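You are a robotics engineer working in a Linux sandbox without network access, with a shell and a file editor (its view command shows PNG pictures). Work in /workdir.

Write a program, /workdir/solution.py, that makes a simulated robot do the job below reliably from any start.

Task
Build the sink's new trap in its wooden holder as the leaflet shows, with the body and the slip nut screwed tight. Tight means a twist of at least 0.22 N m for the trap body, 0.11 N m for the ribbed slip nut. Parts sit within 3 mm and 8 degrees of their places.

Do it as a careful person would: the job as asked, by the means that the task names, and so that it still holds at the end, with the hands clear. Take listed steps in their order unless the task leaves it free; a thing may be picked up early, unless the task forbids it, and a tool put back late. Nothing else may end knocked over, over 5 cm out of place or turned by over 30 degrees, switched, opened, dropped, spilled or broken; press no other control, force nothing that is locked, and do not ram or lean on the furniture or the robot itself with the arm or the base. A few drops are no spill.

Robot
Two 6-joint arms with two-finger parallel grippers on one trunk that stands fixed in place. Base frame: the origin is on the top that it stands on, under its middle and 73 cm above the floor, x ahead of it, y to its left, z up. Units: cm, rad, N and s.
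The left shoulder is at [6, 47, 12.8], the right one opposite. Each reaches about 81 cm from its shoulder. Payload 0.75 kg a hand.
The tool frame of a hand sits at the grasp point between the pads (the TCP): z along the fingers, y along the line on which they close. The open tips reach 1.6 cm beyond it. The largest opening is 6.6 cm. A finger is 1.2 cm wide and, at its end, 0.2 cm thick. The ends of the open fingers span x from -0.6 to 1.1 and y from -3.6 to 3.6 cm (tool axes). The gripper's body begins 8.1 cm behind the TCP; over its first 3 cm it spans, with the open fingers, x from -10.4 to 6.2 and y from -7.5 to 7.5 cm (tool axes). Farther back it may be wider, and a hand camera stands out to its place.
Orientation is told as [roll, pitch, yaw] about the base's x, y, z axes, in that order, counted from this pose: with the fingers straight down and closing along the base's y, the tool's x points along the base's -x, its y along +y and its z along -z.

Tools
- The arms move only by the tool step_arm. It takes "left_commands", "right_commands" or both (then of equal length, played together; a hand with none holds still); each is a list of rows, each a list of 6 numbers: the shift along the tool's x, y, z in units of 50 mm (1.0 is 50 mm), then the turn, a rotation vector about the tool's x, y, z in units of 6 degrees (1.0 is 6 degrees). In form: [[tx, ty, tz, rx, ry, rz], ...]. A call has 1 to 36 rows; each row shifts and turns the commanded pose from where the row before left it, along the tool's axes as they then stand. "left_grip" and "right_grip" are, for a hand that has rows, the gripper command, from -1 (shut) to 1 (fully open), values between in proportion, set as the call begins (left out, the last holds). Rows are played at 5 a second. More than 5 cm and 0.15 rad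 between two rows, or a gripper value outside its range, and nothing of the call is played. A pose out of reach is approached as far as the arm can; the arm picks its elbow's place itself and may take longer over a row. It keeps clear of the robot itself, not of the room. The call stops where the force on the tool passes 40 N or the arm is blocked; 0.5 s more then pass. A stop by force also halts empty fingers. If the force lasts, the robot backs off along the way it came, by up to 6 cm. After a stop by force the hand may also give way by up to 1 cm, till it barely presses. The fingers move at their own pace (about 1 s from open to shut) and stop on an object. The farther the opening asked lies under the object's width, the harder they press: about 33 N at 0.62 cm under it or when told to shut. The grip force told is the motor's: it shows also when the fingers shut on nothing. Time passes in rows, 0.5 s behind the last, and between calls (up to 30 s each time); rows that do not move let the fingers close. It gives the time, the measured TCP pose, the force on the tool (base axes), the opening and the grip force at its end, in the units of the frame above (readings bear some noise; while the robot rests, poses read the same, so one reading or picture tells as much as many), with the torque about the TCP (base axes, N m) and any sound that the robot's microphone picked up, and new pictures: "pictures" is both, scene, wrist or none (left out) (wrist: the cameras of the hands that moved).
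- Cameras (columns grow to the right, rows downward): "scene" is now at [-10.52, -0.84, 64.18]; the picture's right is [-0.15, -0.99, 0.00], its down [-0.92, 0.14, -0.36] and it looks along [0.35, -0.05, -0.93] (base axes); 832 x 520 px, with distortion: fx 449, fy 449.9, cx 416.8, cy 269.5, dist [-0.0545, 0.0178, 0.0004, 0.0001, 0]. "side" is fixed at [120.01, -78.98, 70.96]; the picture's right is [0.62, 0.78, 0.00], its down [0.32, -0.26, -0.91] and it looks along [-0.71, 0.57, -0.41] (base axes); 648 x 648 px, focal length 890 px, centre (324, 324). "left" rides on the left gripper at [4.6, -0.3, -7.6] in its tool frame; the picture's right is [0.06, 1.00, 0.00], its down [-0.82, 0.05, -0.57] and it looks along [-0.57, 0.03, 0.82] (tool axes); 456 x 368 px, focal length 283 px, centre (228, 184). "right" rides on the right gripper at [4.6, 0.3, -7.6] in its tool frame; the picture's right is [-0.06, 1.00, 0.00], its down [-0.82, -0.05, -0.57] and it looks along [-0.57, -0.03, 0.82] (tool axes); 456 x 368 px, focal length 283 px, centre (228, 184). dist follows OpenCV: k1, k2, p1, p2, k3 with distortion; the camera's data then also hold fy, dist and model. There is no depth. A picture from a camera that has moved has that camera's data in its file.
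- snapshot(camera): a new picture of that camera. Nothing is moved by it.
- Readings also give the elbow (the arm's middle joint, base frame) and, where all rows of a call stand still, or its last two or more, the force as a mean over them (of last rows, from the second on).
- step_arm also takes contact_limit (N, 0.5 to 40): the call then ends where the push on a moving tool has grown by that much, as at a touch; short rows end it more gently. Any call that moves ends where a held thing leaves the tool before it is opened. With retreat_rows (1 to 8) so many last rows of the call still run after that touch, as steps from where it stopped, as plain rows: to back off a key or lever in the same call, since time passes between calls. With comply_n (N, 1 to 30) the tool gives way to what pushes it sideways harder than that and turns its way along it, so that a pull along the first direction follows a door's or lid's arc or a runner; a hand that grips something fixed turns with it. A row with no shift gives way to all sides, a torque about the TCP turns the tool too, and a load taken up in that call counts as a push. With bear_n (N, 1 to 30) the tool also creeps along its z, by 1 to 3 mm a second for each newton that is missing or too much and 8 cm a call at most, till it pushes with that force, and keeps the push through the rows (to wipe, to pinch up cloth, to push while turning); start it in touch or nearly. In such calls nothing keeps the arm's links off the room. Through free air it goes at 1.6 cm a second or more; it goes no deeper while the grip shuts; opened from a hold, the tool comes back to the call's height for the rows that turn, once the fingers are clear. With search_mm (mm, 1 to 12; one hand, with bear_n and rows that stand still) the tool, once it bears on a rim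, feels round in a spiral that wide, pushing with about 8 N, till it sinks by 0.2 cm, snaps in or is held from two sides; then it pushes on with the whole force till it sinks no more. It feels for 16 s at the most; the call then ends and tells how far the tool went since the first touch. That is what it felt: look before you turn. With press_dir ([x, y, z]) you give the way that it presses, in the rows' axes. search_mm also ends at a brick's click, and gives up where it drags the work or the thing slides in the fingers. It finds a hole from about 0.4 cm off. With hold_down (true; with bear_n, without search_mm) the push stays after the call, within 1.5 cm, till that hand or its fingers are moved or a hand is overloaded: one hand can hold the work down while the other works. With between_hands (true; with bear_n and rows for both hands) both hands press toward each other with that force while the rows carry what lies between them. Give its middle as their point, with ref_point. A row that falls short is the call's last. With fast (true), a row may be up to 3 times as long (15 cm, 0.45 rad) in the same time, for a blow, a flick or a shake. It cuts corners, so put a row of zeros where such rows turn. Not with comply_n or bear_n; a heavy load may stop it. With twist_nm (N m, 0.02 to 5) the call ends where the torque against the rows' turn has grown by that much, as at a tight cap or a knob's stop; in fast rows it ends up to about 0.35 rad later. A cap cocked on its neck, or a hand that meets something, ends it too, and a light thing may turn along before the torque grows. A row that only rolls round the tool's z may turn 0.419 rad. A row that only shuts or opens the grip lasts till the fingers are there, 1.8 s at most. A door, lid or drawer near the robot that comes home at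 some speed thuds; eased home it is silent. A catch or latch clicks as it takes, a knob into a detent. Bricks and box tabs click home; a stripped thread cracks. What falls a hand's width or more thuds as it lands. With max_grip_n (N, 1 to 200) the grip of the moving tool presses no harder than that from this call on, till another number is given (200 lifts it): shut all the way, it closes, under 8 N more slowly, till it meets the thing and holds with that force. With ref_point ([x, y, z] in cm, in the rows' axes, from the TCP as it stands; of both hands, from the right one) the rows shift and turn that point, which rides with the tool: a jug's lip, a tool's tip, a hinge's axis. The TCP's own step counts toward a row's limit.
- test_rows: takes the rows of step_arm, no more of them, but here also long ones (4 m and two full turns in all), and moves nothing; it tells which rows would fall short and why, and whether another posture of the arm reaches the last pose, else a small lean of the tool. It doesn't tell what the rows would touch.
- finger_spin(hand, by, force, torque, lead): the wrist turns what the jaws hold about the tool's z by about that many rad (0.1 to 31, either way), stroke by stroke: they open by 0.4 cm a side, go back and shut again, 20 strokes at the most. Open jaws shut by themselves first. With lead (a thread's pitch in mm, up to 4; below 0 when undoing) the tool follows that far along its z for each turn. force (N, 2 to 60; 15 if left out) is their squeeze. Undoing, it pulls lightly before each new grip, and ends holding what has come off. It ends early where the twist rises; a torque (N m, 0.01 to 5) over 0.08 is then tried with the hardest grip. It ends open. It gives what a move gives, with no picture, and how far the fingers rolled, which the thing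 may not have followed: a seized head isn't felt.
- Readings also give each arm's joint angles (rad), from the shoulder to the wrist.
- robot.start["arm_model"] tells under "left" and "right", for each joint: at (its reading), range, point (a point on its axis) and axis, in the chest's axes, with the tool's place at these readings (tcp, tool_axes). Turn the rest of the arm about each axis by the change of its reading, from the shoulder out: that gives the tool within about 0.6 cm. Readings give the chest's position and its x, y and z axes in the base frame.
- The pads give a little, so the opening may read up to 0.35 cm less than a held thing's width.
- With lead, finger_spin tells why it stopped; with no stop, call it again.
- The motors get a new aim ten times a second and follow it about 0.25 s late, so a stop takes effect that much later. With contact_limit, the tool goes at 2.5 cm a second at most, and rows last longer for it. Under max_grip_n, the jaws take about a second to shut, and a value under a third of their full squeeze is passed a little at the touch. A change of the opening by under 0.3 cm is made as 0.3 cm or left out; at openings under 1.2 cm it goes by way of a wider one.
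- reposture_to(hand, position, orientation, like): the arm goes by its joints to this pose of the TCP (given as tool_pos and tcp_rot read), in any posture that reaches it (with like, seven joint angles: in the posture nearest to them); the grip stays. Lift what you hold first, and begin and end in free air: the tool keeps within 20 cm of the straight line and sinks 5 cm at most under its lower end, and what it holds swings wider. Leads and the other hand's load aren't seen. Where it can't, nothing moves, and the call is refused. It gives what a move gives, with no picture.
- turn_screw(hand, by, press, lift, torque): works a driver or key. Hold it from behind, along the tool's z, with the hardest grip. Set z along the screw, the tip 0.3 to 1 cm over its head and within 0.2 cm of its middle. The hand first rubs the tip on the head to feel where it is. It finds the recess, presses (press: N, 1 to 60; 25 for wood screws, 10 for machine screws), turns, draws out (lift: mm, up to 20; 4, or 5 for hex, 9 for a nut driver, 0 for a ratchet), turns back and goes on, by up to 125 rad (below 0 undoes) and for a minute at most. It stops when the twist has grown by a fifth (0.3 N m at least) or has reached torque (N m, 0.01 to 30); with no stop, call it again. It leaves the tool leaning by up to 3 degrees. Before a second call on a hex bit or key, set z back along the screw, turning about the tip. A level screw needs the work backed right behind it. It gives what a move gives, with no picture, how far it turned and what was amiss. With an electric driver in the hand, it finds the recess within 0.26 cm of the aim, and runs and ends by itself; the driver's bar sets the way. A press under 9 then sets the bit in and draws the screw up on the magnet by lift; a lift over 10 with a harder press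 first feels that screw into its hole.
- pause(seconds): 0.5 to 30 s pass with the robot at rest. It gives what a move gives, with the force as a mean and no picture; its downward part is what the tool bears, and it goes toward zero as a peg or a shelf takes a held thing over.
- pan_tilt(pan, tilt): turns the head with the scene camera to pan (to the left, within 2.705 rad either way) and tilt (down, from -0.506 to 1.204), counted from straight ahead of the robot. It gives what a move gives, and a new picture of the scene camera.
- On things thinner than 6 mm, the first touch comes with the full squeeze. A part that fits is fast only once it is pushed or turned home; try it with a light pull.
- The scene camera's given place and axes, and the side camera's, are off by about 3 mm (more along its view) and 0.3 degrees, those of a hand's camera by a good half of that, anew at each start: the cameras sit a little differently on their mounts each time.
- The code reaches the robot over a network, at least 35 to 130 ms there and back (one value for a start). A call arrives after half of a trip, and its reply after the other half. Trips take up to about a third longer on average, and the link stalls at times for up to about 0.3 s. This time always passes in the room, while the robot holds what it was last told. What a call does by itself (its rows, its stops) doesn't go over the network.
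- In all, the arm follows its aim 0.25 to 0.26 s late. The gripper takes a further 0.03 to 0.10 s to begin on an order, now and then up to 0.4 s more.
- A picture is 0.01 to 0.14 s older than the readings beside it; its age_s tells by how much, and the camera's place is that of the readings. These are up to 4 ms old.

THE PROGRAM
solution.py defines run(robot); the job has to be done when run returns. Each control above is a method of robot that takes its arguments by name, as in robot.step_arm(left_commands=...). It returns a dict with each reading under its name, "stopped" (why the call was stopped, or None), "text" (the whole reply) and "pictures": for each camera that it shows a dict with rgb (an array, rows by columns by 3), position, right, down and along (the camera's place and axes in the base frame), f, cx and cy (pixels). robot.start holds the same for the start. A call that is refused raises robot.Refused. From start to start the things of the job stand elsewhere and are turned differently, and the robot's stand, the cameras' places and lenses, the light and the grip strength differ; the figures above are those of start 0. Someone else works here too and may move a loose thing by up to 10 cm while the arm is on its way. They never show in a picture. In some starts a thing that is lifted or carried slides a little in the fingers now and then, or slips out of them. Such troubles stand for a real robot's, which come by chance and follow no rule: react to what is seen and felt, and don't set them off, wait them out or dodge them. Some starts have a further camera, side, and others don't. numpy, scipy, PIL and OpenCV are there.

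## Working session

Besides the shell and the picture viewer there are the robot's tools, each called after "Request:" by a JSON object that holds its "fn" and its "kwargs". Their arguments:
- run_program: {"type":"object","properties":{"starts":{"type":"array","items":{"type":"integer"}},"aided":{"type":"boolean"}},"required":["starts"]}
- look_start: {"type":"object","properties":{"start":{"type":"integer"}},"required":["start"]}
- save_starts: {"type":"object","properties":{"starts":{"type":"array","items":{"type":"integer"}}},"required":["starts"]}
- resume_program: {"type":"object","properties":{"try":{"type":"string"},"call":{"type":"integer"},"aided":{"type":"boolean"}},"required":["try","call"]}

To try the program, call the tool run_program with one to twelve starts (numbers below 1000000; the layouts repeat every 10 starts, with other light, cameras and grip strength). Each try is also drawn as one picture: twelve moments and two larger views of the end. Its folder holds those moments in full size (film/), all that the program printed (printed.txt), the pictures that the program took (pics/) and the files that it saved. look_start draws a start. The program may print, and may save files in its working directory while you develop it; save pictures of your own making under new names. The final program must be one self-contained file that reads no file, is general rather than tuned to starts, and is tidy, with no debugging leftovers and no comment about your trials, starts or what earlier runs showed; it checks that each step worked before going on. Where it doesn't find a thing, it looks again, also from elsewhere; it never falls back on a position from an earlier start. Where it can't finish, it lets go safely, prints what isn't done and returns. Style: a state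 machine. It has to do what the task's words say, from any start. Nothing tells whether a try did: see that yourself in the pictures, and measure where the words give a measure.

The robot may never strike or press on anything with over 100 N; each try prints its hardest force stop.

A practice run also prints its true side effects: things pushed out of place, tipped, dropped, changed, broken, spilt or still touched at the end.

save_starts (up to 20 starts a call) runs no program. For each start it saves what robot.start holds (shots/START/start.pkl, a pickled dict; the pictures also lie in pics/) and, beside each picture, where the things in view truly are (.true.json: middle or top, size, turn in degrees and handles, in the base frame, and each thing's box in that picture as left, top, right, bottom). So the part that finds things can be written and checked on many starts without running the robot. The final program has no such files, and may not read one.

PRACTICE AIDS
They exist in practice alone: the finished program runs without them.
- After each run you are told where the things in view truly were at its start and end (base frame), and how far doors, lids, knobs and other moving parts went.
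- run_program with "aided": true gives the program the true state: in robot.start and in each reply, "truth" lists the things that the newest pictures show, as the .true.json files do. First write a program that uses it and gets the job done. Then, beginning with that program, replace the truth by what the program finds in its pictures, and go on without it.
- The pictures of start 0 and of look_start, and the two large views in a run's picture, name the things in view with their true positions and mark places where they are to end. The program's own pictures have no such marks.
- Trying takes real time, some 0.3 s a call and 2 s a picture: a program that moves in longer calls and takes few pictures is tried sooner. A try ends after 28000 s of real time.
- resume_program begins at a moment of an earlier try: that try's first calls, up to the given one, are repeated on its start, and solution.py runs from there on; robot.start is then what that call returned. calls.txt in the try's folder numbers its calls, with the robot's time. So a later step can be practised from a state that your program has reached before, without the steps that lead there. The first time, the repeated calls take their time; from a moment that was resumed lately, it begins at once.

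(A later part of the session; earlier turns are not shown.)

```bash
cd /workdir/dev; ls -la; wc -l s[0-9][0-9]_*.py dev0.py dev1.py; cat mk.sh last.sh; cat dev0.py dev1.py
```

```text
total 296
drwxr-xr-x 2 agent agent  4096 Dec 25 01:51 .
drwxr-xr-x 9 agent agent  4096 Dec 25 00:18 ..
-rw-r--r-- 1 agent agent   384 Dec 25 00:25 a1.py
-rw-r--r-- 1 agent agent  1342 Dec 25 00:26 a2.py
-rw-r--r-- 1 agent agent   429 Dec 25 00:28 a3.py
-rw-r--r-- 1 agent agent  1883 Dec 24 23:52 base0.py
-rw-r--r-- 1 agent agent   905 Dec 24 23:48 c1.py
-rw-r--r-- 1 agent agent  4219 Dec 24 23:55 c2.py
-rw-r--r-- 1 agent agent  5379 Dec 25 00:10 c3.py
-rw-r--r-- 1 agent agent   746 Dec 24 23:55 c4.py
-rw-r--r-- 1 agent agent   911 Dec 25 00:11 c4b.py
-rw-r--r-- 1 agent agent  2380 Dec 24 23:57 c5.py
-rw-r--r-- 1 agent agent   859 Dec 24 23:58 c6.py
-rw-r--r-- 1 agent agent  3272 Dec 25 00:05 c7.py
-rw-r--r-- 1 agent agent   959 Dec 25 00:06 c8.py
-rw-r--r-- 1 agent agent  1490 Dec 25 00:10 c9.py
-rw-r--r-- 1 agent agent  1571 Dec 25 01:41 d1.py
-rw-r--r-- 1 agent agent  1467 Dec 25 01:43 d2.py
-rw-r--r-- 1 agent agent  2190 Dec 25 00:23 dev0.py
-rw-r--r-- 1 agent agent  5449 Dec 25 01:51 dev1.py
-rw-r--r-- 1 agent agent  1730 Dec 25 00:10 dim.json
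-rw-r--r-- 1 agent agent  3949 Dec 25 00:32 dims.py
-rw-r--r-- 1 agent agent  1313 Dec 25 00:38 e1.py
-rw-r--r-- 1 agent agent   881 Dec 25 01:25 e10.py
-rw-r--r-- 1 agent agent   875 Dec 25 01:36 e11.py
-rw-r--r-- 1 agent agent   773 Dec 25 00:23 e2.py
-rw-r--r-- 1 agent agent   730 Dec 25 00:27 e3.py
-rw-r--r-- 1 agent agent  1296 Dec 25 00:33 e4.py
-rw-r--r-- 1 agent agent   831 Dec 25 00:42 e5.py
-rw-r--r-- 1 agent agent   993 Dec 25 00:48 e6.py
-rw-r--r-- 1 agent agent  1582 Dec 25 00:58 e7.py
-rw-r--r-- 1 agent agent  1075 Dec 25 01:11 e8.py
-rw-r--r-- 1 agent agent  1226 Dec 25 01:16 e9.py
-rw-r--r-- 1 agent agent   833 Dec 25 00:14 l1.py
-rwxr-xr-x 1 agent agent   166 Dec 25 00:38 last.sh
-rw-r--r-- 1 agent agent   613 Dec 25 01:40 lib.py
-rwxr-xr-x 1 agent agent   131 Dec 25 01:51 mk.sh
-rw-r--r-- 1 agent agent   803 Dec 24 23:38 mont.py
-rw-r--r-- 1 agent agent  8921 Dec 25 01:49 s10_geom.py
-rw-r--r-- 1 agent agent  6072 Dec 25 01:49 s20_parts.py
-rw-r--r-- 1 agent agent  6635 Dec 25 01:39 s30_view.py
-rw-r--r-- 1 agent agent  4839 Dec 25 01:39 s35_fit.py
-rw-r--r-- 1 agent agent 14689 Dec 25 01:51 s40_hand.py
-rw-r--r-- 1 agent agent  6584 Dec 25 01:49 s50_scene.py
-rw-r--r-- 1 agent agent  6171 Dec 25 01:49 s60_bench.py
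-rw-r--r-- 1 agent agent  7999 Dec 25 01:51 s70_plan.py
-rw-r--r-- 1 agent agent 14035 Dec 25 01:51 s80_job.py
-rw-r--r-- 1 agent agent  3462 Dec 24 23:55 shapes0.py
-rw-r--r-- 1 agent agent    10 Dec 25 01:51 stop.txt
-rw-r--r-- 1 agent agent  1648 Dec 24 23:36 t1.py
-rw-r--r-- 1 agent agent  2348 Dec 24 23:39 t2.py
-rw-r--r-- 1 agent agent  1091 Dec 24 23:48 t3.py
-rw-r--r-- 1 agent agent  1279 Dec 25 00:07 t4.py
-rw-r--r-- 1 agent agent   558 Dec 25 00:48 tr.py
-rw-r--r-- 1 agent agent  6760 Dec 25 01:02 x0.py
-rw-r--r-- 1 agent agent  3301 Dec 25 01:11 x1.py
  241 s10_geom.py
  114 s20_parts.py
  123 s30_view.py
   92 s35_fit.py
  304 s40_hand.py
  113 s50_scene.py
  137 s60_bench.py
  143 s70_plan.py
  353 s80_job.py
   37 dev0.py
   85 dev1.py
 1742 total
#!/bin/bash
# mk.sh extra files...
cd /workdir/dev
cat s[0-9][0-9]_*.py "$@" > ../solution.py
python3 -m py_compile ../solution.py
#!/bin/bash
cd /workdir/runs; d=$(ls -d */ | tail -1); echo $d; awk "/$1/{f=1} f" $d/log.txt | grep -v "${2:-zzzz}" | cut -c1-${3:-170}; cat $d/printed.txt | tail -5
# ---------------------------------------------------------------- dev helpers
import pickle as _pk, time as _time
np.set_printoptions(suppress=True, linewidth=200, precision=2)
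_f = open('log.txt', 'w')
def say(*a): print(*a, file=_f, flush=True)
NAMES={'trap cup':'cup','black seal':'seal','inlet pipe':'pipe','red washer':'washer','steel waste fitting':'fitting','trap body':'body','ribbed slip nut':'nut','seal rest':'rest'}
def true_frame(t):
    c=np.array(t['centre'],float); a=math.radians(t['yaw'])
    c[2]=t['foot_top_z'][0]
    if t['name']=='trap body': c[:2]-=1.25*np.array([math.cos(a),math.sin(a)])
    return pose(c,about_z(a))
def overlay(v,bodies,occ=(),sc=2):
    im=cv2.resize(v.rgb[:,:,::-1].astype(np.uint8),None,fx=sc,fy=sc,interpolation=cv2.INTER_CUBIC)
    for b in bodies:
        P,T=v.outline(b,list(bodies)+list(occ),5)
        if not len(P): continue
        px,n=v.trace(b.frame,P,T); o,w=v.find_edges(px,n,2.0)
        for p,oo,ww in zip(px,o,w):
            col=(0,255,0) if ww>0 and abs(oo)<0.7 else (0,0,255)
            cv2.circle(im,(int((p[0]+.5)*sc*16-8),int((p[1]+.5)*sc*16-8)),14,col,-1,cv2.LINE_AA,4)
    return im
_n=[0]
def shot(tag,v,bodies,occ=()):
    _n[0]+=1; cv2.imwrite('o%03d_%s.jpg'%(_n[0],tag),overlay(v,bodies,occ),[cv2.IMWRITE_JPEG_QUALITY,90]); return _n[0]
def tw(t): return 'mm %s deg %s'%(np.round(t[:3]*10,1),np.round(np.degrees(t[3:]),1))
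def brief(r,h):
    keys=[k for k in r if k not in ('text','pictures','truth','time','stopped') and not k.startswith(('left_','right_','chest','head')) and 'joints allow' not in k]
    return 't%.1f F%s T%s w%.2f g%.0f stop=%s %s'%(r['time'],r[h+'_wrist_force'],r[h+'_ft_torque'],r[h+'_width'],r[h+'_grasp_force'],r['stopped'],{k:r[k] for k in keys})
class Rec:
    """records calls"""
    def __init__(s,robot): s._r=robot; s.start=robot.start; s.Refused=robot.Refused; s.log=[]
    def __getattr__(s,n):
        f=getattr(s._r,n)
        def g(**k):
            r=f(**k); s.log.append((n,k,{a:b for a,b in r.items() if a!='pictures'})); return r
        return g
    def dump(s,extra=None): _pk.dump(({k:v for k,v in s.start.items() if k!='pictures'},s.log,extra),open('rec.pkl','wb'))
# ---- dev wrapper: logging, checkpoints, resume
import io as _io, os as _os, traceback as _tb, builtins as _bi
_T0=_time.time(); _G=globals()
def print(*a): _bi.print(*a); say('!!',*a)
class Counted:
    def __init__(s,robot,n=0): s._r=robot; s.start=robot.start; s.Refused=robot.Refused; s.n=n; s.t=robot.start.get('time',0); s.truth={}; s.last=None
    def __getattr__(s,k):
        f=getattr(s._r,k)
        def g(**kw):
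            s.n+=1; r=f(**kw); s.t=r.get('time',s.t); s.last=r
            for t in r.get('truth',[]): s.truth[NAMES.get(t['name'],t['name'])]=t
            if r.get('stopped'): say('      STOP',s.n,r['stopped'][:150])
            if k=='test_rows' and 'short' in r['text']: say('      test',r['text'][:200])
            for key in r:
                if 'sound' in key or 'heard' in key: say('      SOUND',s.n,key,r[key])
            return r
        return g
def _pid(o):
    if isinstance(o,Counted): return 'robot'
    if isinstance(o,type) and _G.get(o.__name__) is o and o.__module__==Job.__module__: return 'cls:'+o.__name__
    if isinstance(o,list):
        for k,v in SHAPES.items():
            if o is v: return 'shape:'+k
    if isinstance(o,np.ndarray) and o.size>50000: return 'big'
def _dump(job,state,path):
    p=_pk.Pickler(open(path,'wb')); p.persistent_id=_pid; p.dump((job,state))
def _load(path,robot):
    u=_pk.Unpickler(open(path,'rb')); u.persistent_load=lambda i:robot if i=='robot' else None if i=='big' else _G[i[4:]] if i.startswith('cls:') else SHAPES[i[6:]]
    return u.load()
_look=Bench.look; _tag=['']
def _look2(s,hand):
    t0=_time.process_time(); p0=hand.pose; v=_look(s,hand); bs=[b for b in s.things.values() if b.seen>=8]; txt=''
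    if hand.held:
        h=hand.held; txt='[%s %.2f/%d at %s ax %s] '%(h.name,h.support,h.seen,h.frame[:3,3],np.degrees(h.frame[:2,2]).round(1))
        r=v.riders; v.riders=r[:1]; n=shot(_tag[0],v,bs+[Body(h.name,h.pieces,v.frame@inverse(hand.mount)@h.frame)],s.bodies()); v.riders=r
    else: n=shot(_tag[0],v,bs,s.bodies())
    d=twist_between(p0,hand.pose)
    say('   look',n,hand.side[0],txt+' '.join('%s %.2f/%d'%(b.name,b.support,b.seen) for b in bs),'| d %.1fmm %.1fdeg'%(norm(d[:3])*10,math.degrees(norm(d[3:]))),'%.1fs'%(_time.process_time()-t0))
    return v
Bench.look=_look2
def _wrap(cls,name,fmt):
    f=getattr(cls,name)
    def g(s,*a,**k):
        t0=_time.process_time(); r=f(s,*a,**k); m=fmt(s,a,r,_time.process_time()-t0)
        if m: say('     ',m)
        return r
    g.__name__=name; setattr(cls,name,g)
_trace=[]
_sh=Hand.shift
def _shift(s,*a,**k):
    r=_sh(s,*a,**k); _trace.append((s.pose,s.push)); return r
Hand.shift=_shift
def _steps(s,t):
    f=s.held.frame if s.held else np.eye(4); o=' '.join('(%.1f %.1f %.1f|%.0f)'%(*((p@f-t@f)[:3,3]*10),F) for p,F in _trace[-14:]); _trace.clear(); return o
_wrap(Hand,'lower_to',lambda s,a,r,t:(len(_trace),_trace.clear(),'lower %s mm F%.1f %s'%((-s.miss(a[0])*10).round(1),s.push,'' if r else 'BLOCKED'))[2])
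_wrap(Hand,'land',lambda s,a,r,t:'land '+_steps(s,a[0]))
_wrap(Hand,'shut',lambda s,a,r,t:'shut w%.2f'%s.opening)
_wrap(Hand,'find_mount',lambda s,a,r,t:'mount %s %s'%(r,s.mount[:3,3]))
_wrap(Hand,'roll_by',lambda s,a,r,t:'roll %.2f -> %.2f T%.2f F%.1f %s'%(a[0],s.arm.roll(s.pose),s.twist,s.push,(s.pose@s.held.frame)[:3,3]))
_wrap(Planner,'route',lambda s,a,r,t:(r is None or t>1.5) and 'route %s to %s %.1fs'%(r and len(r),a[1][:3,3],t))
_wrap(Bench,'read_yaw',lambda s,a,r,t:'yaw %s %.1f'%(r,math.degrees(heading(s.things[a[1]].frame))%60))
def _found(s,a,r,t):
    shot('scan',a[0],[b for b in s.things.values()],s.bodies())
    return 'scan %d %s -> %s %.1fs'%(_n[0],a[1],' '.join('%s %s %.2f'%(b.name,b.frame[:3,3].round(1),b.support) for b in s.things.values() if b.name in list(a[1])+['rest','holder']),t)
_wrap(Bench,'find_parts',_found)
def run(robot):
    R=Counted(robot); state=None
    if robot.start.get('time',1)>0.5:
        d,n=open('/workdir/dev/resume.txt').read().split()[:2]; R.n=int(n)
        job,name=_load('/workdir/runs/%s/ck%s.pkl'%(d,n),R); state=getattr(job,name)
        if _os.path.exists('/workdir/dev/patch.py'): 
            env=dict(_G,job=job,state=state); exec(open('/workdir/dev/patch.py').read(),env); state=env['state']
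    else: job=Job(R); state=job.survey
    stop=open('/workdir/dev/stop.txt').read().split() if _os.path.exists('/workdir/dev/stop.txt') else []
    while state:
        _tag[0]=job.name+'_'+state.__name__
        t=R.truth.get(job.name); b=job.bench.things.get(job.name) if state.__name__!='choose' else None
        if state.__name__=='choose' and job.bench.stack: t=R.truth.get(job.bench.stack[-1]); b=job.bench.things.get(job.bench.stack[-1])
        say('== %s %s call %d t %.0f real %.0f cpu %.0f'%(job.name,state.__name__,R.n,R.t,_time.time()-_T0,_time.process_time()),job.hand.side,
            'est %s %.1fdeg'%((b.frame[:3,3]-job.bench.axis(0)*(b.name in job.bench.stack)),math.degrees(lean(b.frame))) if b else '','true %s z%s yaw %s tilt %s'%(t['centre'][:2],t['foot_top_z'][0],t['yaw'],t['tilt']) if t else '')
        _dump(job,state.__name__,'ck%d.pkl'%R.n)
        if _tag[0] in stop or ('setback' in stop and sum(job.setbacks.values())>=int(stop[stop.index('setback')+1])): break
        try: state=job.attempt(state)
        except Exception: say(_tb.format_exc()); raise
    say('END todo',job.todo,'setbacks',dict(job.setbacks),'calls',R.n,'t %.0f real %.0f'%(R.t,_time.time()-_T0))
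```

```bash
cd /workdir/dev; cat s10_geom.py s20_parts.py s30_view.py
```

```text
import collections
import copy
import itertools
import math

import cv2
import numpy as np
from scipy.linalg import block_diag
from scipy.spatial import ConvexHull
from scipy.spatial.transform import Rotation

# ---------------------------------------------------------------- geometry
# Lengths are in cm, angles in rad; a pose is a 4 x 4 matrix.

UP = np.array([0.0, 0.0, 1.0])
FINGERS_DOWN = np.diag([-1.0, 1.0, -1.0])


def pose(position=(0.0, 0.0, 0.0), axes=None):
    out = np.eye(4)
    out[:3, 3] = position
    if axes is not None:
        out[:3, :3] = axes
    return out


def turn(vector):
    return Rotation.from_rotvec(vector).as_matrix()


def turn_vector(axes):
    return Rotation.from_matrix(axes).as_rotvec()


def about_z(angle):
    return turn(UP * angle)


def inverse(frame):
    return pose(-frame[:3, :3].T @ frame[:3, 3], frame[:3, :3].T)


def carry(frame, points):
    return np.asarray(points, float) @ frame[:3, :3].T + frame[:3, 3]


def nudged(frame, twist):
    """The frame shifted by twist[:3] and turned about its own origin by twist[3:]."""
    return pose(frame[:3, 3] + twist[:3], turn(twist[3:]) @ frame[:3, :3])


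def twist_between(first, second):
    return np.r_[second[:3, 3] - first[:3, 3], turn_vector(second[:3, :3] @ first[:3, :3].T)]


def wrap(angle, period=2 * math.pi):
    return (angle + period / 2) % period - period / 2


def norm(vector):
    return float(np.linalg.norm(vector))


def unit(vectors):
    return vectors / np.maximum(np.linalg.norm(vectors, axis=-1, keepdims=True), 1e-9)


def heading(frame):
    return math.atan2(frame[1, 0], frame[0, 0])


def lean(frame):
    return math.acos(min(1.0, abs(frame[2, 2])))


def turn_onto(first, second):
    """The least rotation that lays one direction on another."""
    axis = np.cross(first, second)
    return turn(unit(axis) * math.atan2(norm(axis), float(first @ second)))


def lever(arm):
    """Turns a twist about one point into the twist about a point that lies this far from it."""
    out = np.eye(6)
    out[:3, 3:] = np.cross(np.eye(3), arm).T
    return out


def spread(level=0.0, height=0.0, tilt=0.0, yaw=0.0):
    """The covariance of a twist with these standard deviations."""
    return np.diag(np.array([level, level, height, tilt, tilt, yaw]) ** 2 + 1e-10)


def raised(frame, height):
    return pose(frame[:3, 3] + UP * height, frame[:3, :3])


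def distance(planes, points):
    """How far points lie outside a convex block, given by its planes; below zero inside."""
    return (points @ planes[:, :-1].T + planes[:, -1]).max(-1)


def circle(count, start=0.0):
    angles = start + np.arange(count) * 2 * math.pi / count
    return np.c_[np.cos(angles), np.sin(angles), np.zeros(count)]


# ---------------------------------------------------------------- shapes
# A piece gives points on its edges with their tangents, and tells which points it hides from an eye.
# Its bulk lies within its convex blocks, which are spanned by its corners.

SKIN = 0.03
ROOMY = 4.0


def planes_round(points):
    return np.unique(np.round(ConvexHull(points).equations, 5), axis=0)


class Round:
    """A turned piece about z: circular edges (r, z), outlined walls (r, z0, z1), tubes (r_in, r_out, z0, z1)."""

    def __init__(self, rims=(), walls=(), tubes=(), frame=None):
        self.rims, self.walls, self.tubes = rims, walls, tubes
        self.frame = np.eye(4) if frame is None else frame
        rings = [circle(12) * outer * 1.02 + UP * height
                 for _, outer, low, high in tubes for height in np.linspace(low, high, 2 + int((high - low) / 2.5))]
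        self.corners = carry(self.frame, np.reshape(rings, (-1, 3)))
        self.blocks = [planes_round(self.corners)] if tubes else []

    def edges(self, eye, step):
        eye = carry(inverse(self.frame), eye)
        points, tangents = [np.zeros((0, 3))], [np.zeros((0, 3))]
        for radius, height in self.rims:
            out = circle(max(12, int(2 * math.pi * round(radius, 1) / step)))
            points.append(out * radius + UP * height)
            tangents.append(np.cross(UP, out))
        reach, bearing = math.hypot(eye[0], eye[1]), math.atan2(eye[1], eye[0])
        for radius, low, high in self.walls:
            if reach > 1.15 * radius:
                count = max(2, int(round(high - low, 1) / step))
                heights = low + (high - low) * (np.arange(count) + 0.5) / count
                for side in (-1, 1):
                    foot = circle(1, bearing + side * math.acos(radius / reach)) * radius
                    points.append(foot + heights[:, None] * UP)
                    tangents.append(np.tile(UP, (count, 1)))
        return carry(self.frame, np.vstack(points)), np.vstack(tangents) @ self.frame[:3, :3].T

    def hides(self, points, eye):
        back = inverse(self.frame)
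        points = carry(back, points)
        ray = carry(back, eye) - points
        rise = np.where(np.abs(ray[:, 2]) < 1e-6, 1e-6, ray[:, 2])
        nearest = -(points[:, :2] * ray[:, :2]).sum(1) / np.maximum((ray[:, :2] ** 2).sum(1), 1e-9)
        hidden = np.zeros(len(points), bool)

        def reach(share):
            return np.hypot(points[:, 0] + share * ray[:, 0], points[:, 1] + share * ray[:, 1])

        for inner, outer, low, high in self.tubes:
            a, b = (low + SKIN - points[:, 2]) / rise, (high - SKIN - points[:, 2]) / rise
            first, last = np.maximum(np.minimum(a, b), 0.0), np.minimum(np.maximum(a, b), 1.0)
            hidden |= ((first < last) & (reach(np.clip(nearest, first, last)) < outer - SKIN)
                       & (np.maximum(reach(first), reach(last)) > inner + SKIN))
        return hidden


class Flat:
    """A piece with straight edges (pairs of points) and convex blocks (their corners)."""

    def __init__(self, lines=(), blocks=()):
        self.lines = [np.array(line, float) for line in lines]
        self.corners = np.vstack([np.zeros((0, 3))] + list(blocks))
        self.blocks = [planes_round(block) for block in blocks]

    def edges(self, eye, step):
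        points, tangents = [np.zeros((0, 3))], [np.zeros((0, 3))]
        for first, last in self.lines:
            count = max(2, int(round(norm(last - first), 1) / step))
            points.append(first + (last - first) * ((np.arange(count) + 0.5) / count)[:, None])
            tangents.append(np.tile(unit(last - first), (count, 1)))
        return np.vstack(points), np.vstack(tangents)

    def hides(self, points, eye):
        hidden = np.zeros(len(points), bool)
        for planes in self.blocks:
            start = points @ planes[:, :3].T + planes[:, 3] + SKIN
            slope = (eye - points) @ planes[:, :3].T
            share = -start / np.where(np.abs(slope) < 1e-9, 1e-9, slope)
            first = np.where(slope <= -1e-9, share, 0.0).max(1).clip(0.0)
            last = np.where(slope > -1e-9, share, 1.0).min(1).clip(None, 1.0)
            hidden |= first < last
        return hidden


def loop(corners):
    return [(corners[i], corners[(i + 1) % len(corners)]) for i in range(len(corners))]


def hexagon(across_flats, height, start=0.0):
    return circle(6, start) * across_flats / math.sqrt(3) + UP * height


def oblong(length, width, height):
    return np.array([(x * length / 2, y * width / 2, height) for x, y in ((1, 1), (-1, 1), (-1, -1), (1, -1))])


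def prism(lower, upper):
    return Flat(loop(lower) + loop(upper) + list(zip(lower, upper)), [np.vstack([lower, upper])])


class Body:
    """A shape (a list of pieces) at a pose; doubt is the covariance of that pose, as a twist."""

    def __init__(self, name, pieces, frame, doubt=None):
        self.name, self.pieces, self.frame = name, pieces, frame
        self.doubt = spread() if doubt is None else doubt
        self.corners = np.vstack([piece.corners for piece in pieces])
        self.radius = np.linalg.norm(self.corners, axis=1).max(initial=0.0)
        self.support, self.seen = 0.0, 0

    def edges(self, eye, step):
        eye = carry(inverse(self.frame), eye)
        found = [piece.edges(eye, step) for piece in self.pieces]
        return np.vstack([points for points, _ in found]), np.vstack([tangents for _, tangents in found])

    def hides(self, points, eye):
        back = inverse(self.frame)
        points, eye = carry(back, points), carry(back, eye)
        hidden = np.linalg.norm(np.cross(unit(points - eye), eye), axis=1) < self.radius
        if hidden.any():
            hidden[hidden] = np.any([piece.hides(points[hidden], eye) for piece in self.pieces], axis=0)
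        return hidden

    def clearance(self, points):
        """How far the nearest of these points is from it, about."""
        points = carry(inverse(self.frame), points)
        points = points[np.linalg.norm(points, axis=1) < self.radius + ROOMY]
        return min(distance(planes, points).min(initial=ROOMY) for piece in self.pieces for planes in piece.blocks)


# ---------------------------------------------------------------- the things


def cup_shape():
    lower, upper = hexagon(4.0, 0.1, math.pi / 6), hexagon(4.0, 1.55, math.pi / 6)
    return [Round(rims=[(2.09, 6.0), (2.46, 6.0), (2.9, 4.6), (2.9, 2.38)], walls=[(2.9, 2.38, 4.6)],
                  tubes=[(2.09, 2.46, 4.5, 6.0), (2.09, 2.9, 2.38, 4.6), (0, 2.55, 2.0, 2.48), (0, 2.2, 1.55, 2.1)]),
            Flat(loop(lower) + list(zip(lower, upper)), [np.vstack([lower, upper])])]


def seal_shape():
    return [Round(rims=[(2.48, 0.33), (2.91, 0.33), (2.48, 0.07), (2.91, 0.07)], tubes=[(2.48, 2.91, 0.07, 0.33)])]


def body_shape():
    return [Round(rims=[(1.65, 6.8), (2.06, 6.8), (2.9, 4.31), (2.9, 0.0), (2.59, 4.63)], walls=[(2.9, 0.0, 4.31)],
                  tubes=[(1.65, 2.06, 4.31, 6.8), (1.3, 2.9, 0.0, 4.31), (1.3, 2.59, 0.0, 4.63)]),
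            Round(rims=[(1.3, 5.4)], walls=[(1.3, 2.9, 5.4)], tubes=[(0, 1.3, 2.0, 5.4)],
                  frame=pose((0, 0, 2.72), turn([0, math.pi / 2, 0])))]


def pipe_shape():
    return [Round(rims=[(1.33, 7.5), (1.6, 7.5), (1.54, 0.0)], walls=[(1.6, 0.2, 7.5)],
                  tubes=[(1.33, 1.6, 0.2, 7.5), (1.23, 1.54, 0.0, 1.0)])]


def washer_shape():
    return [Round(rims=[(1.68, 0.8), (2.03, 0.8), (2.02, 0.0), (1.68, 0.0)], tubes=[(1.68, 2.02, 0.0, 0.8)])]


def nut_shape():
    return [Round(rims=[(1.65, 2.4), (2.415, 2.4), (2.6, 2.16), (2.6, 0.0)], walls=[(2.6, 0.0, 2.16)],
                  tubes=[(1.65, 2.415, 0.0, 2.4), (1.7, 2.57, 0.0, 2.16)])]


def fitting_shape():
    return [Round(rims=[(2.735, 3.89), (2.0, 3.71), (1.27, 0.0), (1.87, 1.55)], walls=[(1.27, 0.0, 1.55), (1.87, 1.55, 2.9)],
                  tubes=[(0, 1.27, 0.0, 1.65), (0, 1.87, 1.55, 3.6), (0, 2.3, 3.25, 3.6), (0, 2.735, 3.6, 3.71)])]


def holder_shape():
    start = math.pi / 2
    foot, top = hexagon(8.41, 0.56, start), hexagon(8.41, 2.02, start)
    floor, throat, mouth = hexagon(4.14, 0.56, start), hexagon(4.14, 1.78, start), hexagon(4.48, 2.02, start)
    under, plate = oblong(14.92, 11.44, 0.0), oblong(14.92, 11.44, 0.56)
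    rings = (foot, top, floor, throat, mouth)
    sides = [np.array([ring[j] for ring in rings for j in (i, (i + 1) % 6)]) for i in range(6)]
    lines = [line for ring in rings + (under, plate) for line in loop(ring)]
    screws = [Round(rims=[(0.45, 0.6)], frame=pose(spot)) for spot in oblong(12.58, 9.1, 0.0)]
    return [Flat(lines, [np.vstack([under, plate])] + sides)] + screws


def leaflet_shape():
    """It leans back along x from its bottom edge."""
    return [Flat(blocks=[[(x, y, z) for x, z in ((0, 0), (19.3, 0), (13.5, 26.5), (19.3, 26.5)) for y in (-21, 21)]])]


def post(foot, top, radius):
    return np.vstack([circle(10) * radius + end for end in (foot, top)])


def finger_shape(opening):
    """Both fingers in the tool's frame, a little too fat, with the edges that the hand's camera sees."""
    lines, blocks = [], []
    for side in (-1, 1):
        pad = opening / 2
        lines += [[(0.756, side * pad, 1.6), (-0.05, side * pad, 1.6)],
                  [(-0.15, side * pad, 1.6), (-0.677, side * pad, -1.5)],
                  [(0.856, side * (pad + 0.15), 1.6), (1.298, side * (pad + 1.577), -1.0)]]
        blocks.append([(x, side * (pad + y), z) for z, xs, ys in ((1.7, (-0.25, 0.96), (-0.08, 0.35)),
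                                                                  (-5.0, (-1.4, 2.1), (-0.08, 4.0)))
                       for x in xs for y in ys])
    return Flat(lines), Flat(blocks=blocks)


def hand_points(opening):
    """Points all over the hand, in the tool's frame."""
    fingers = [(x * (1 + 0.16 * back) + 0.35, side * (opening / 2 + y * (0.3 + 0.5 * min(back, 7.0))), 1.6 - back)
               for back in np.arange(0.0, 9.0, 1.2) for x in (-0.55, 0.55) for y in (0, 1) for side in (-1, 1)]
    x, y = (grid.ravel() for grid in np.meshgrid(np.linspace(-10.4, 6.2, 9), np.linspace(-7.5, 7.5, 9)))
    cross = (np.abs(y) < 4) | (np.abs(x) < 3)
    body = [np.c_[x, y, np.full(len(x), -back)][cross] for back in (7.5, 11.0, 15.0)]
    return np.vstack([fingers] + body + [circle(10) * 4.5 - UP * back for back in (19.0, 23.0)])


SHAPES = {"holder": holder_shape(), "rest": [prism(oblong(2.75, 8.47, 0.0), oblong(2.75, 8.47, 1.2))],
          "cup": cup_shape(), "seal": seal_shape(), "body": body_shape(), "pipe": pipe_shape(),
          "washer": washer_shape(), "nut": nut_shape(), "fitting": fitting_shape(),
          "leaflet": leaflet_shape(),
          "pole": [Flat(blocks=[post((0, 0, 0), (0, 0, 4), 5.2), post((0, 0, 4), (-0.5, 0, 11), 3.8),
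                                post((-0.8, 0, 11), (-13.5, 0, 50), 2.0)])],
          "arm foot": [Flat(blocks=[post((0, 0, 0), (0, 0, 1.5), 11.0), post((0, 0, 0), (0, 0, 16), 6.5),
                                    post((-11, 0, 0), (-11, 0, 5), 7.0)])]}

# grip: the tool's height over the part's foot; width and force: of that grip; on: the part that guides it.
# The foot's height over the table: mouth where it meets that part, lands where it comes to rest, home at the end.
# twist: what tight means, in N m; least: the share of its edges that a true sighting finds at the least.
Part = collections.namedtuple("Part", "colour height grip width force on mouth lands home twist least")
PARTS = {"cup": Part("pale", 6.0, 6.0, 5.6, 200, "holder", 2.02, 0.56, 0.56, 0.0, 0.5),
         "seal": Part("dark", 0.4, 1.45, 0.3, 200, "cup", 6.75, 6.6, 5.16, 0.0, 0.45),
         "body": Part("pale", 6.8, 6.8, 4.0, 200, "cup", 6.56, 6.25, 5.6, 0.22, 0.5),
         "pipe": Part("pale", 7.5, 6.5, 3.05, 200, "body", 12.4, 10.2, 10.2, 0.0, 0.45),
         "washer": Part("red", 0.8, 1.75, 4.0, 5, "pipe", 17.7, 12.4, 12.4, 0.0, 0.42),
         "nut": Part("pale", 2.4, 2.2, 5.0, 200, "pipe", 17.7, 12.1, 11.17, 0.11, 0.48),
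         "fitting": Part("pale", 3.9, 4.15, 5.3, 200, "pipe", 17.7, 16.1, 16.1, 0.0, 0.45)}
THREAD_LEAD = 0.29
SEAL_WALL = 2.65
REST_HEIGHT = 1.2


def sighted(body):
    return body.support >= (PARTS[body.name].least if body.name in PARTS else 0.45)


# ---------------------------------------------------------------- pictures


class View:
    """A picture with its camera; frame holds the picture's right, down and along as columns.

    doubt is the covariance of that frame, and riders are bodies, in the camera's frame, that block its sight.
    """

    def __init__(self, picture):
        left, _, right = np.linalg.svd(np.array([picture["right"], picture["down"], picture["along"]], float).T)
        self.frame = pose(picture["position"], left @ right)
        self.focal = np.array([picture["f"], picture.get("fy", picture["f"])])
        self.centre = np.array([picture["cx"], picture["cy"]]) - 0.5
        self.dist = np.array(picture.get("dist", np.zeros(5)), float)
        self.rgb = np.asarray(picture["rgb"], np.float32)
        self.size = np.array(self.rgb.shape[1::-1])
        self.smooth = cv2.GaussianBlur(self.rgb, (0, 0), 0.6)
        self.light = cv2.GaussianBlur(255 * (self.rgb / 255) ** 2.2, (0, 0), 0.6)
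        self.slopes = None
        self.doubt = spread()
        self.riders = []

    @property
    def eye(self):
        return self.frame[:3, 3]

    def project(self, points):
        local = (points - self.eye) @ self.frame[:3, :3]
        flat = (local[..., :2] / np.maximum(local[..., 2:], 1e-3)).clip(-1.6, 1.6)
        if self.dist.any():
            k1, k2, p1, p2, k3 = self.dist
            x, y = flat[..., 0], flat[..., 1]
            rr = x * x + y * y
            gain = 1 + rr * (k1 + rr * (k2 + rr * k3))
            flat = np.stack([x * gain + 2 * p1 * x * y + p2 * (rr + 2 * x * x),
                             y * gain + p1 * (rr + 2 * y * y) + 2 * p2 * x * y], -1)
        return flat * self.focal + self.centre

    def shows(self, points, border=3.0):
        pixels = self.project(points)
        return (((points - self.eye) @ self.frame[:3, 2] > 1.0)
                & (pixels > border).all(-1) & (pixels < self.size - 1 - border).all(-1))

    def sees(self, points, bodies=()):
        """Which of these points are in the picture and hidden neither by the bodies nor by the riders."""
        seen = self.shows(points)
        for body in bodies:
            if seen.any():
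                seen[seen] = ~body.hides(points[seen], self.eye)
        for rider in self.riders:
            if seen.any():
                seen[seen] = ~rider.hides(carry(inverse(self.frame), points[seen]), np.zeros(3))
        return seen

    def on_level(self, pixels, height):
        """Where the rays through these pixels meet a level plane."""
        matrix = np.array([[self.focal[0], 0, self.centre[0]], [0, self.focal[1], self.centre[1]], [0, 0, 1]])
        flat = cv2.undistortPoints(np.asarray(pixels, np.float64).reshape(-1, 1, 2), matrix, self.dist)[:, 0]
        rays = np.c_[flat, np.ones(len(flat))] @ self.frame[:3, :3].T
        return self.eye + rays * ((height - self.eye[2]) / np.minimum(rays[:, 2], -1e-3))[:, None]

    @staticmethod
    def sample(image, pixels):
        spots = pixels.reshape(-1, 2).astype(np.float32)
        padded = np.zeros((-(-max(len(spots), 1) // 1024) * 1024, 2), np.float32)
        padded[:len(spots)] = spots
        values = cv2.remap(image, padded.reshape(-1, 1024, 2), None, cv2.INTER_LINEAR, borderMode=cv2.BORDER_REPLICATE)
        return values.reshape((-1,) + image.shape[2:])[:len(spots)].reshape(pixels.shape[:-1] + image.shape[2:])

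    def slope_field(self):
        """Edge strength (0 to 1) times the cosine and sine of twice the edge normal's angle, a little spread."""
        if self.slopes is None:
            dx = cv2.Sobel(self.smooth, cv2.CV_32F, 1, 0) / 8
            dy = cv2.Sobel(self.smooth, cv2.CV_32F, 0, 1) / 8
            field = np.dstack([(dx * dx - dy * dy).sum(2), 2 * (dx * dy).sum(2)])
            power = np.linalg.norm(field, axis=2, keepdims=True)
            self.slopes = cv2.GaussianBlur(field / (power + 50.0), (0, 0), 0.8)
        return self.slopes

    def outline(self, body, others=(), spacing=4.0):
        """The body's edge points in sight: points and tangents in its own frame."""
        step = spacing * norm(body.frame[:3, 3] + 2 * body.frame[:3, 2] - self.eye) / self.focal[0]
        points, tangents = body.edges(self.eye, step)
        world = carry(body.frame, points)
        along = tangents @ body.frame[:3, :3].T
        keep = self.sees(world, [body] + [other for other in others if other is not body])
        keep &= np.abs((unit(world - self.eye) * along).sum(1)) < 0.96
        return points[keep], tangents[keep]

    def trace(self, frame, points, tangents):
        """Pixels and picture normals of edge points given in a body's frame."""
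        pixels = self.project(carry(frame, points))
        along = unit(self.project(carry(frame, points + 0.01 * tangents)) - pixels)
        return pixels, np.stack([along[..., 1], -along[..., 0]], -1)

    def match(self, pixels, normals):
        """How well edges of these directions lie at these pixels, as a mean over the last but one axis."""
        field = self.sample(self.slope_field(), pixels)
        fit = (field[..., 0] * (normals[..., 0] ** 2 - normals[..., 1] ** 2)
               + field[..., 1] * 2 * normals[..., 0] * normals[..., 1])
        return (fit * ((pixels > 0) & (pixels < self.size - 1)).all(-1)).mean(-1)

    def find_edges(self, pixels, normals, reach):
        """For each pixel the offset along its normal to the likeliest edge, and that edge's weight."""
        offsets = np.arange(-reach - 1.5, reach + 1.75, 0.5)
        along = np.stack([-normals[:, 1], normals[:, 0]], -1)
        spots = pixels[:, None] + offsets[None, :, None] * normals[:, None]
        rows = [self.sample(self.light, spots + side * along[:, None]) for side in (-1.2, 0.0, 1.2)]
        profile = sum(rows) / 3
        across = np.linalg.norm(profile[:, 4:] - profile[:, :-4], axis=2) / 2
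        sideways = np.linalg.norm(rows[2] - rows[0], axis=2)[:, 2:-2] / 2.4
        before, here, after = across[:, :-2], across[:, 1:-1], across[:, 2:]
        places = offsets[3:-3] + 0.25 * (after - before) / np.maximum(2 * here - before - after, 1e-3)
        gain = 2.2 * ((profile[:, 3:-3].mean(2) + 1.0) / 255) ** 0.545
        strength = here / gain
        weights = strength ** 2 / (strength ** 2 + 25.0)
        weights *= (here >= before) & (here > after) & (strength > 2.0) & (sideways[:, 1:-1] < 0.5 * here + gain)
        best = np.argmax(weights * np.exp(-0.5 * (places.clip(-99, 99) / (0.6 * reach)) ** 2), axis=1)
        index = np.arange(len(pixels))
        return np.where(weights[index, best] > 0, places[index, best], 0.0), weights[index, best]
```

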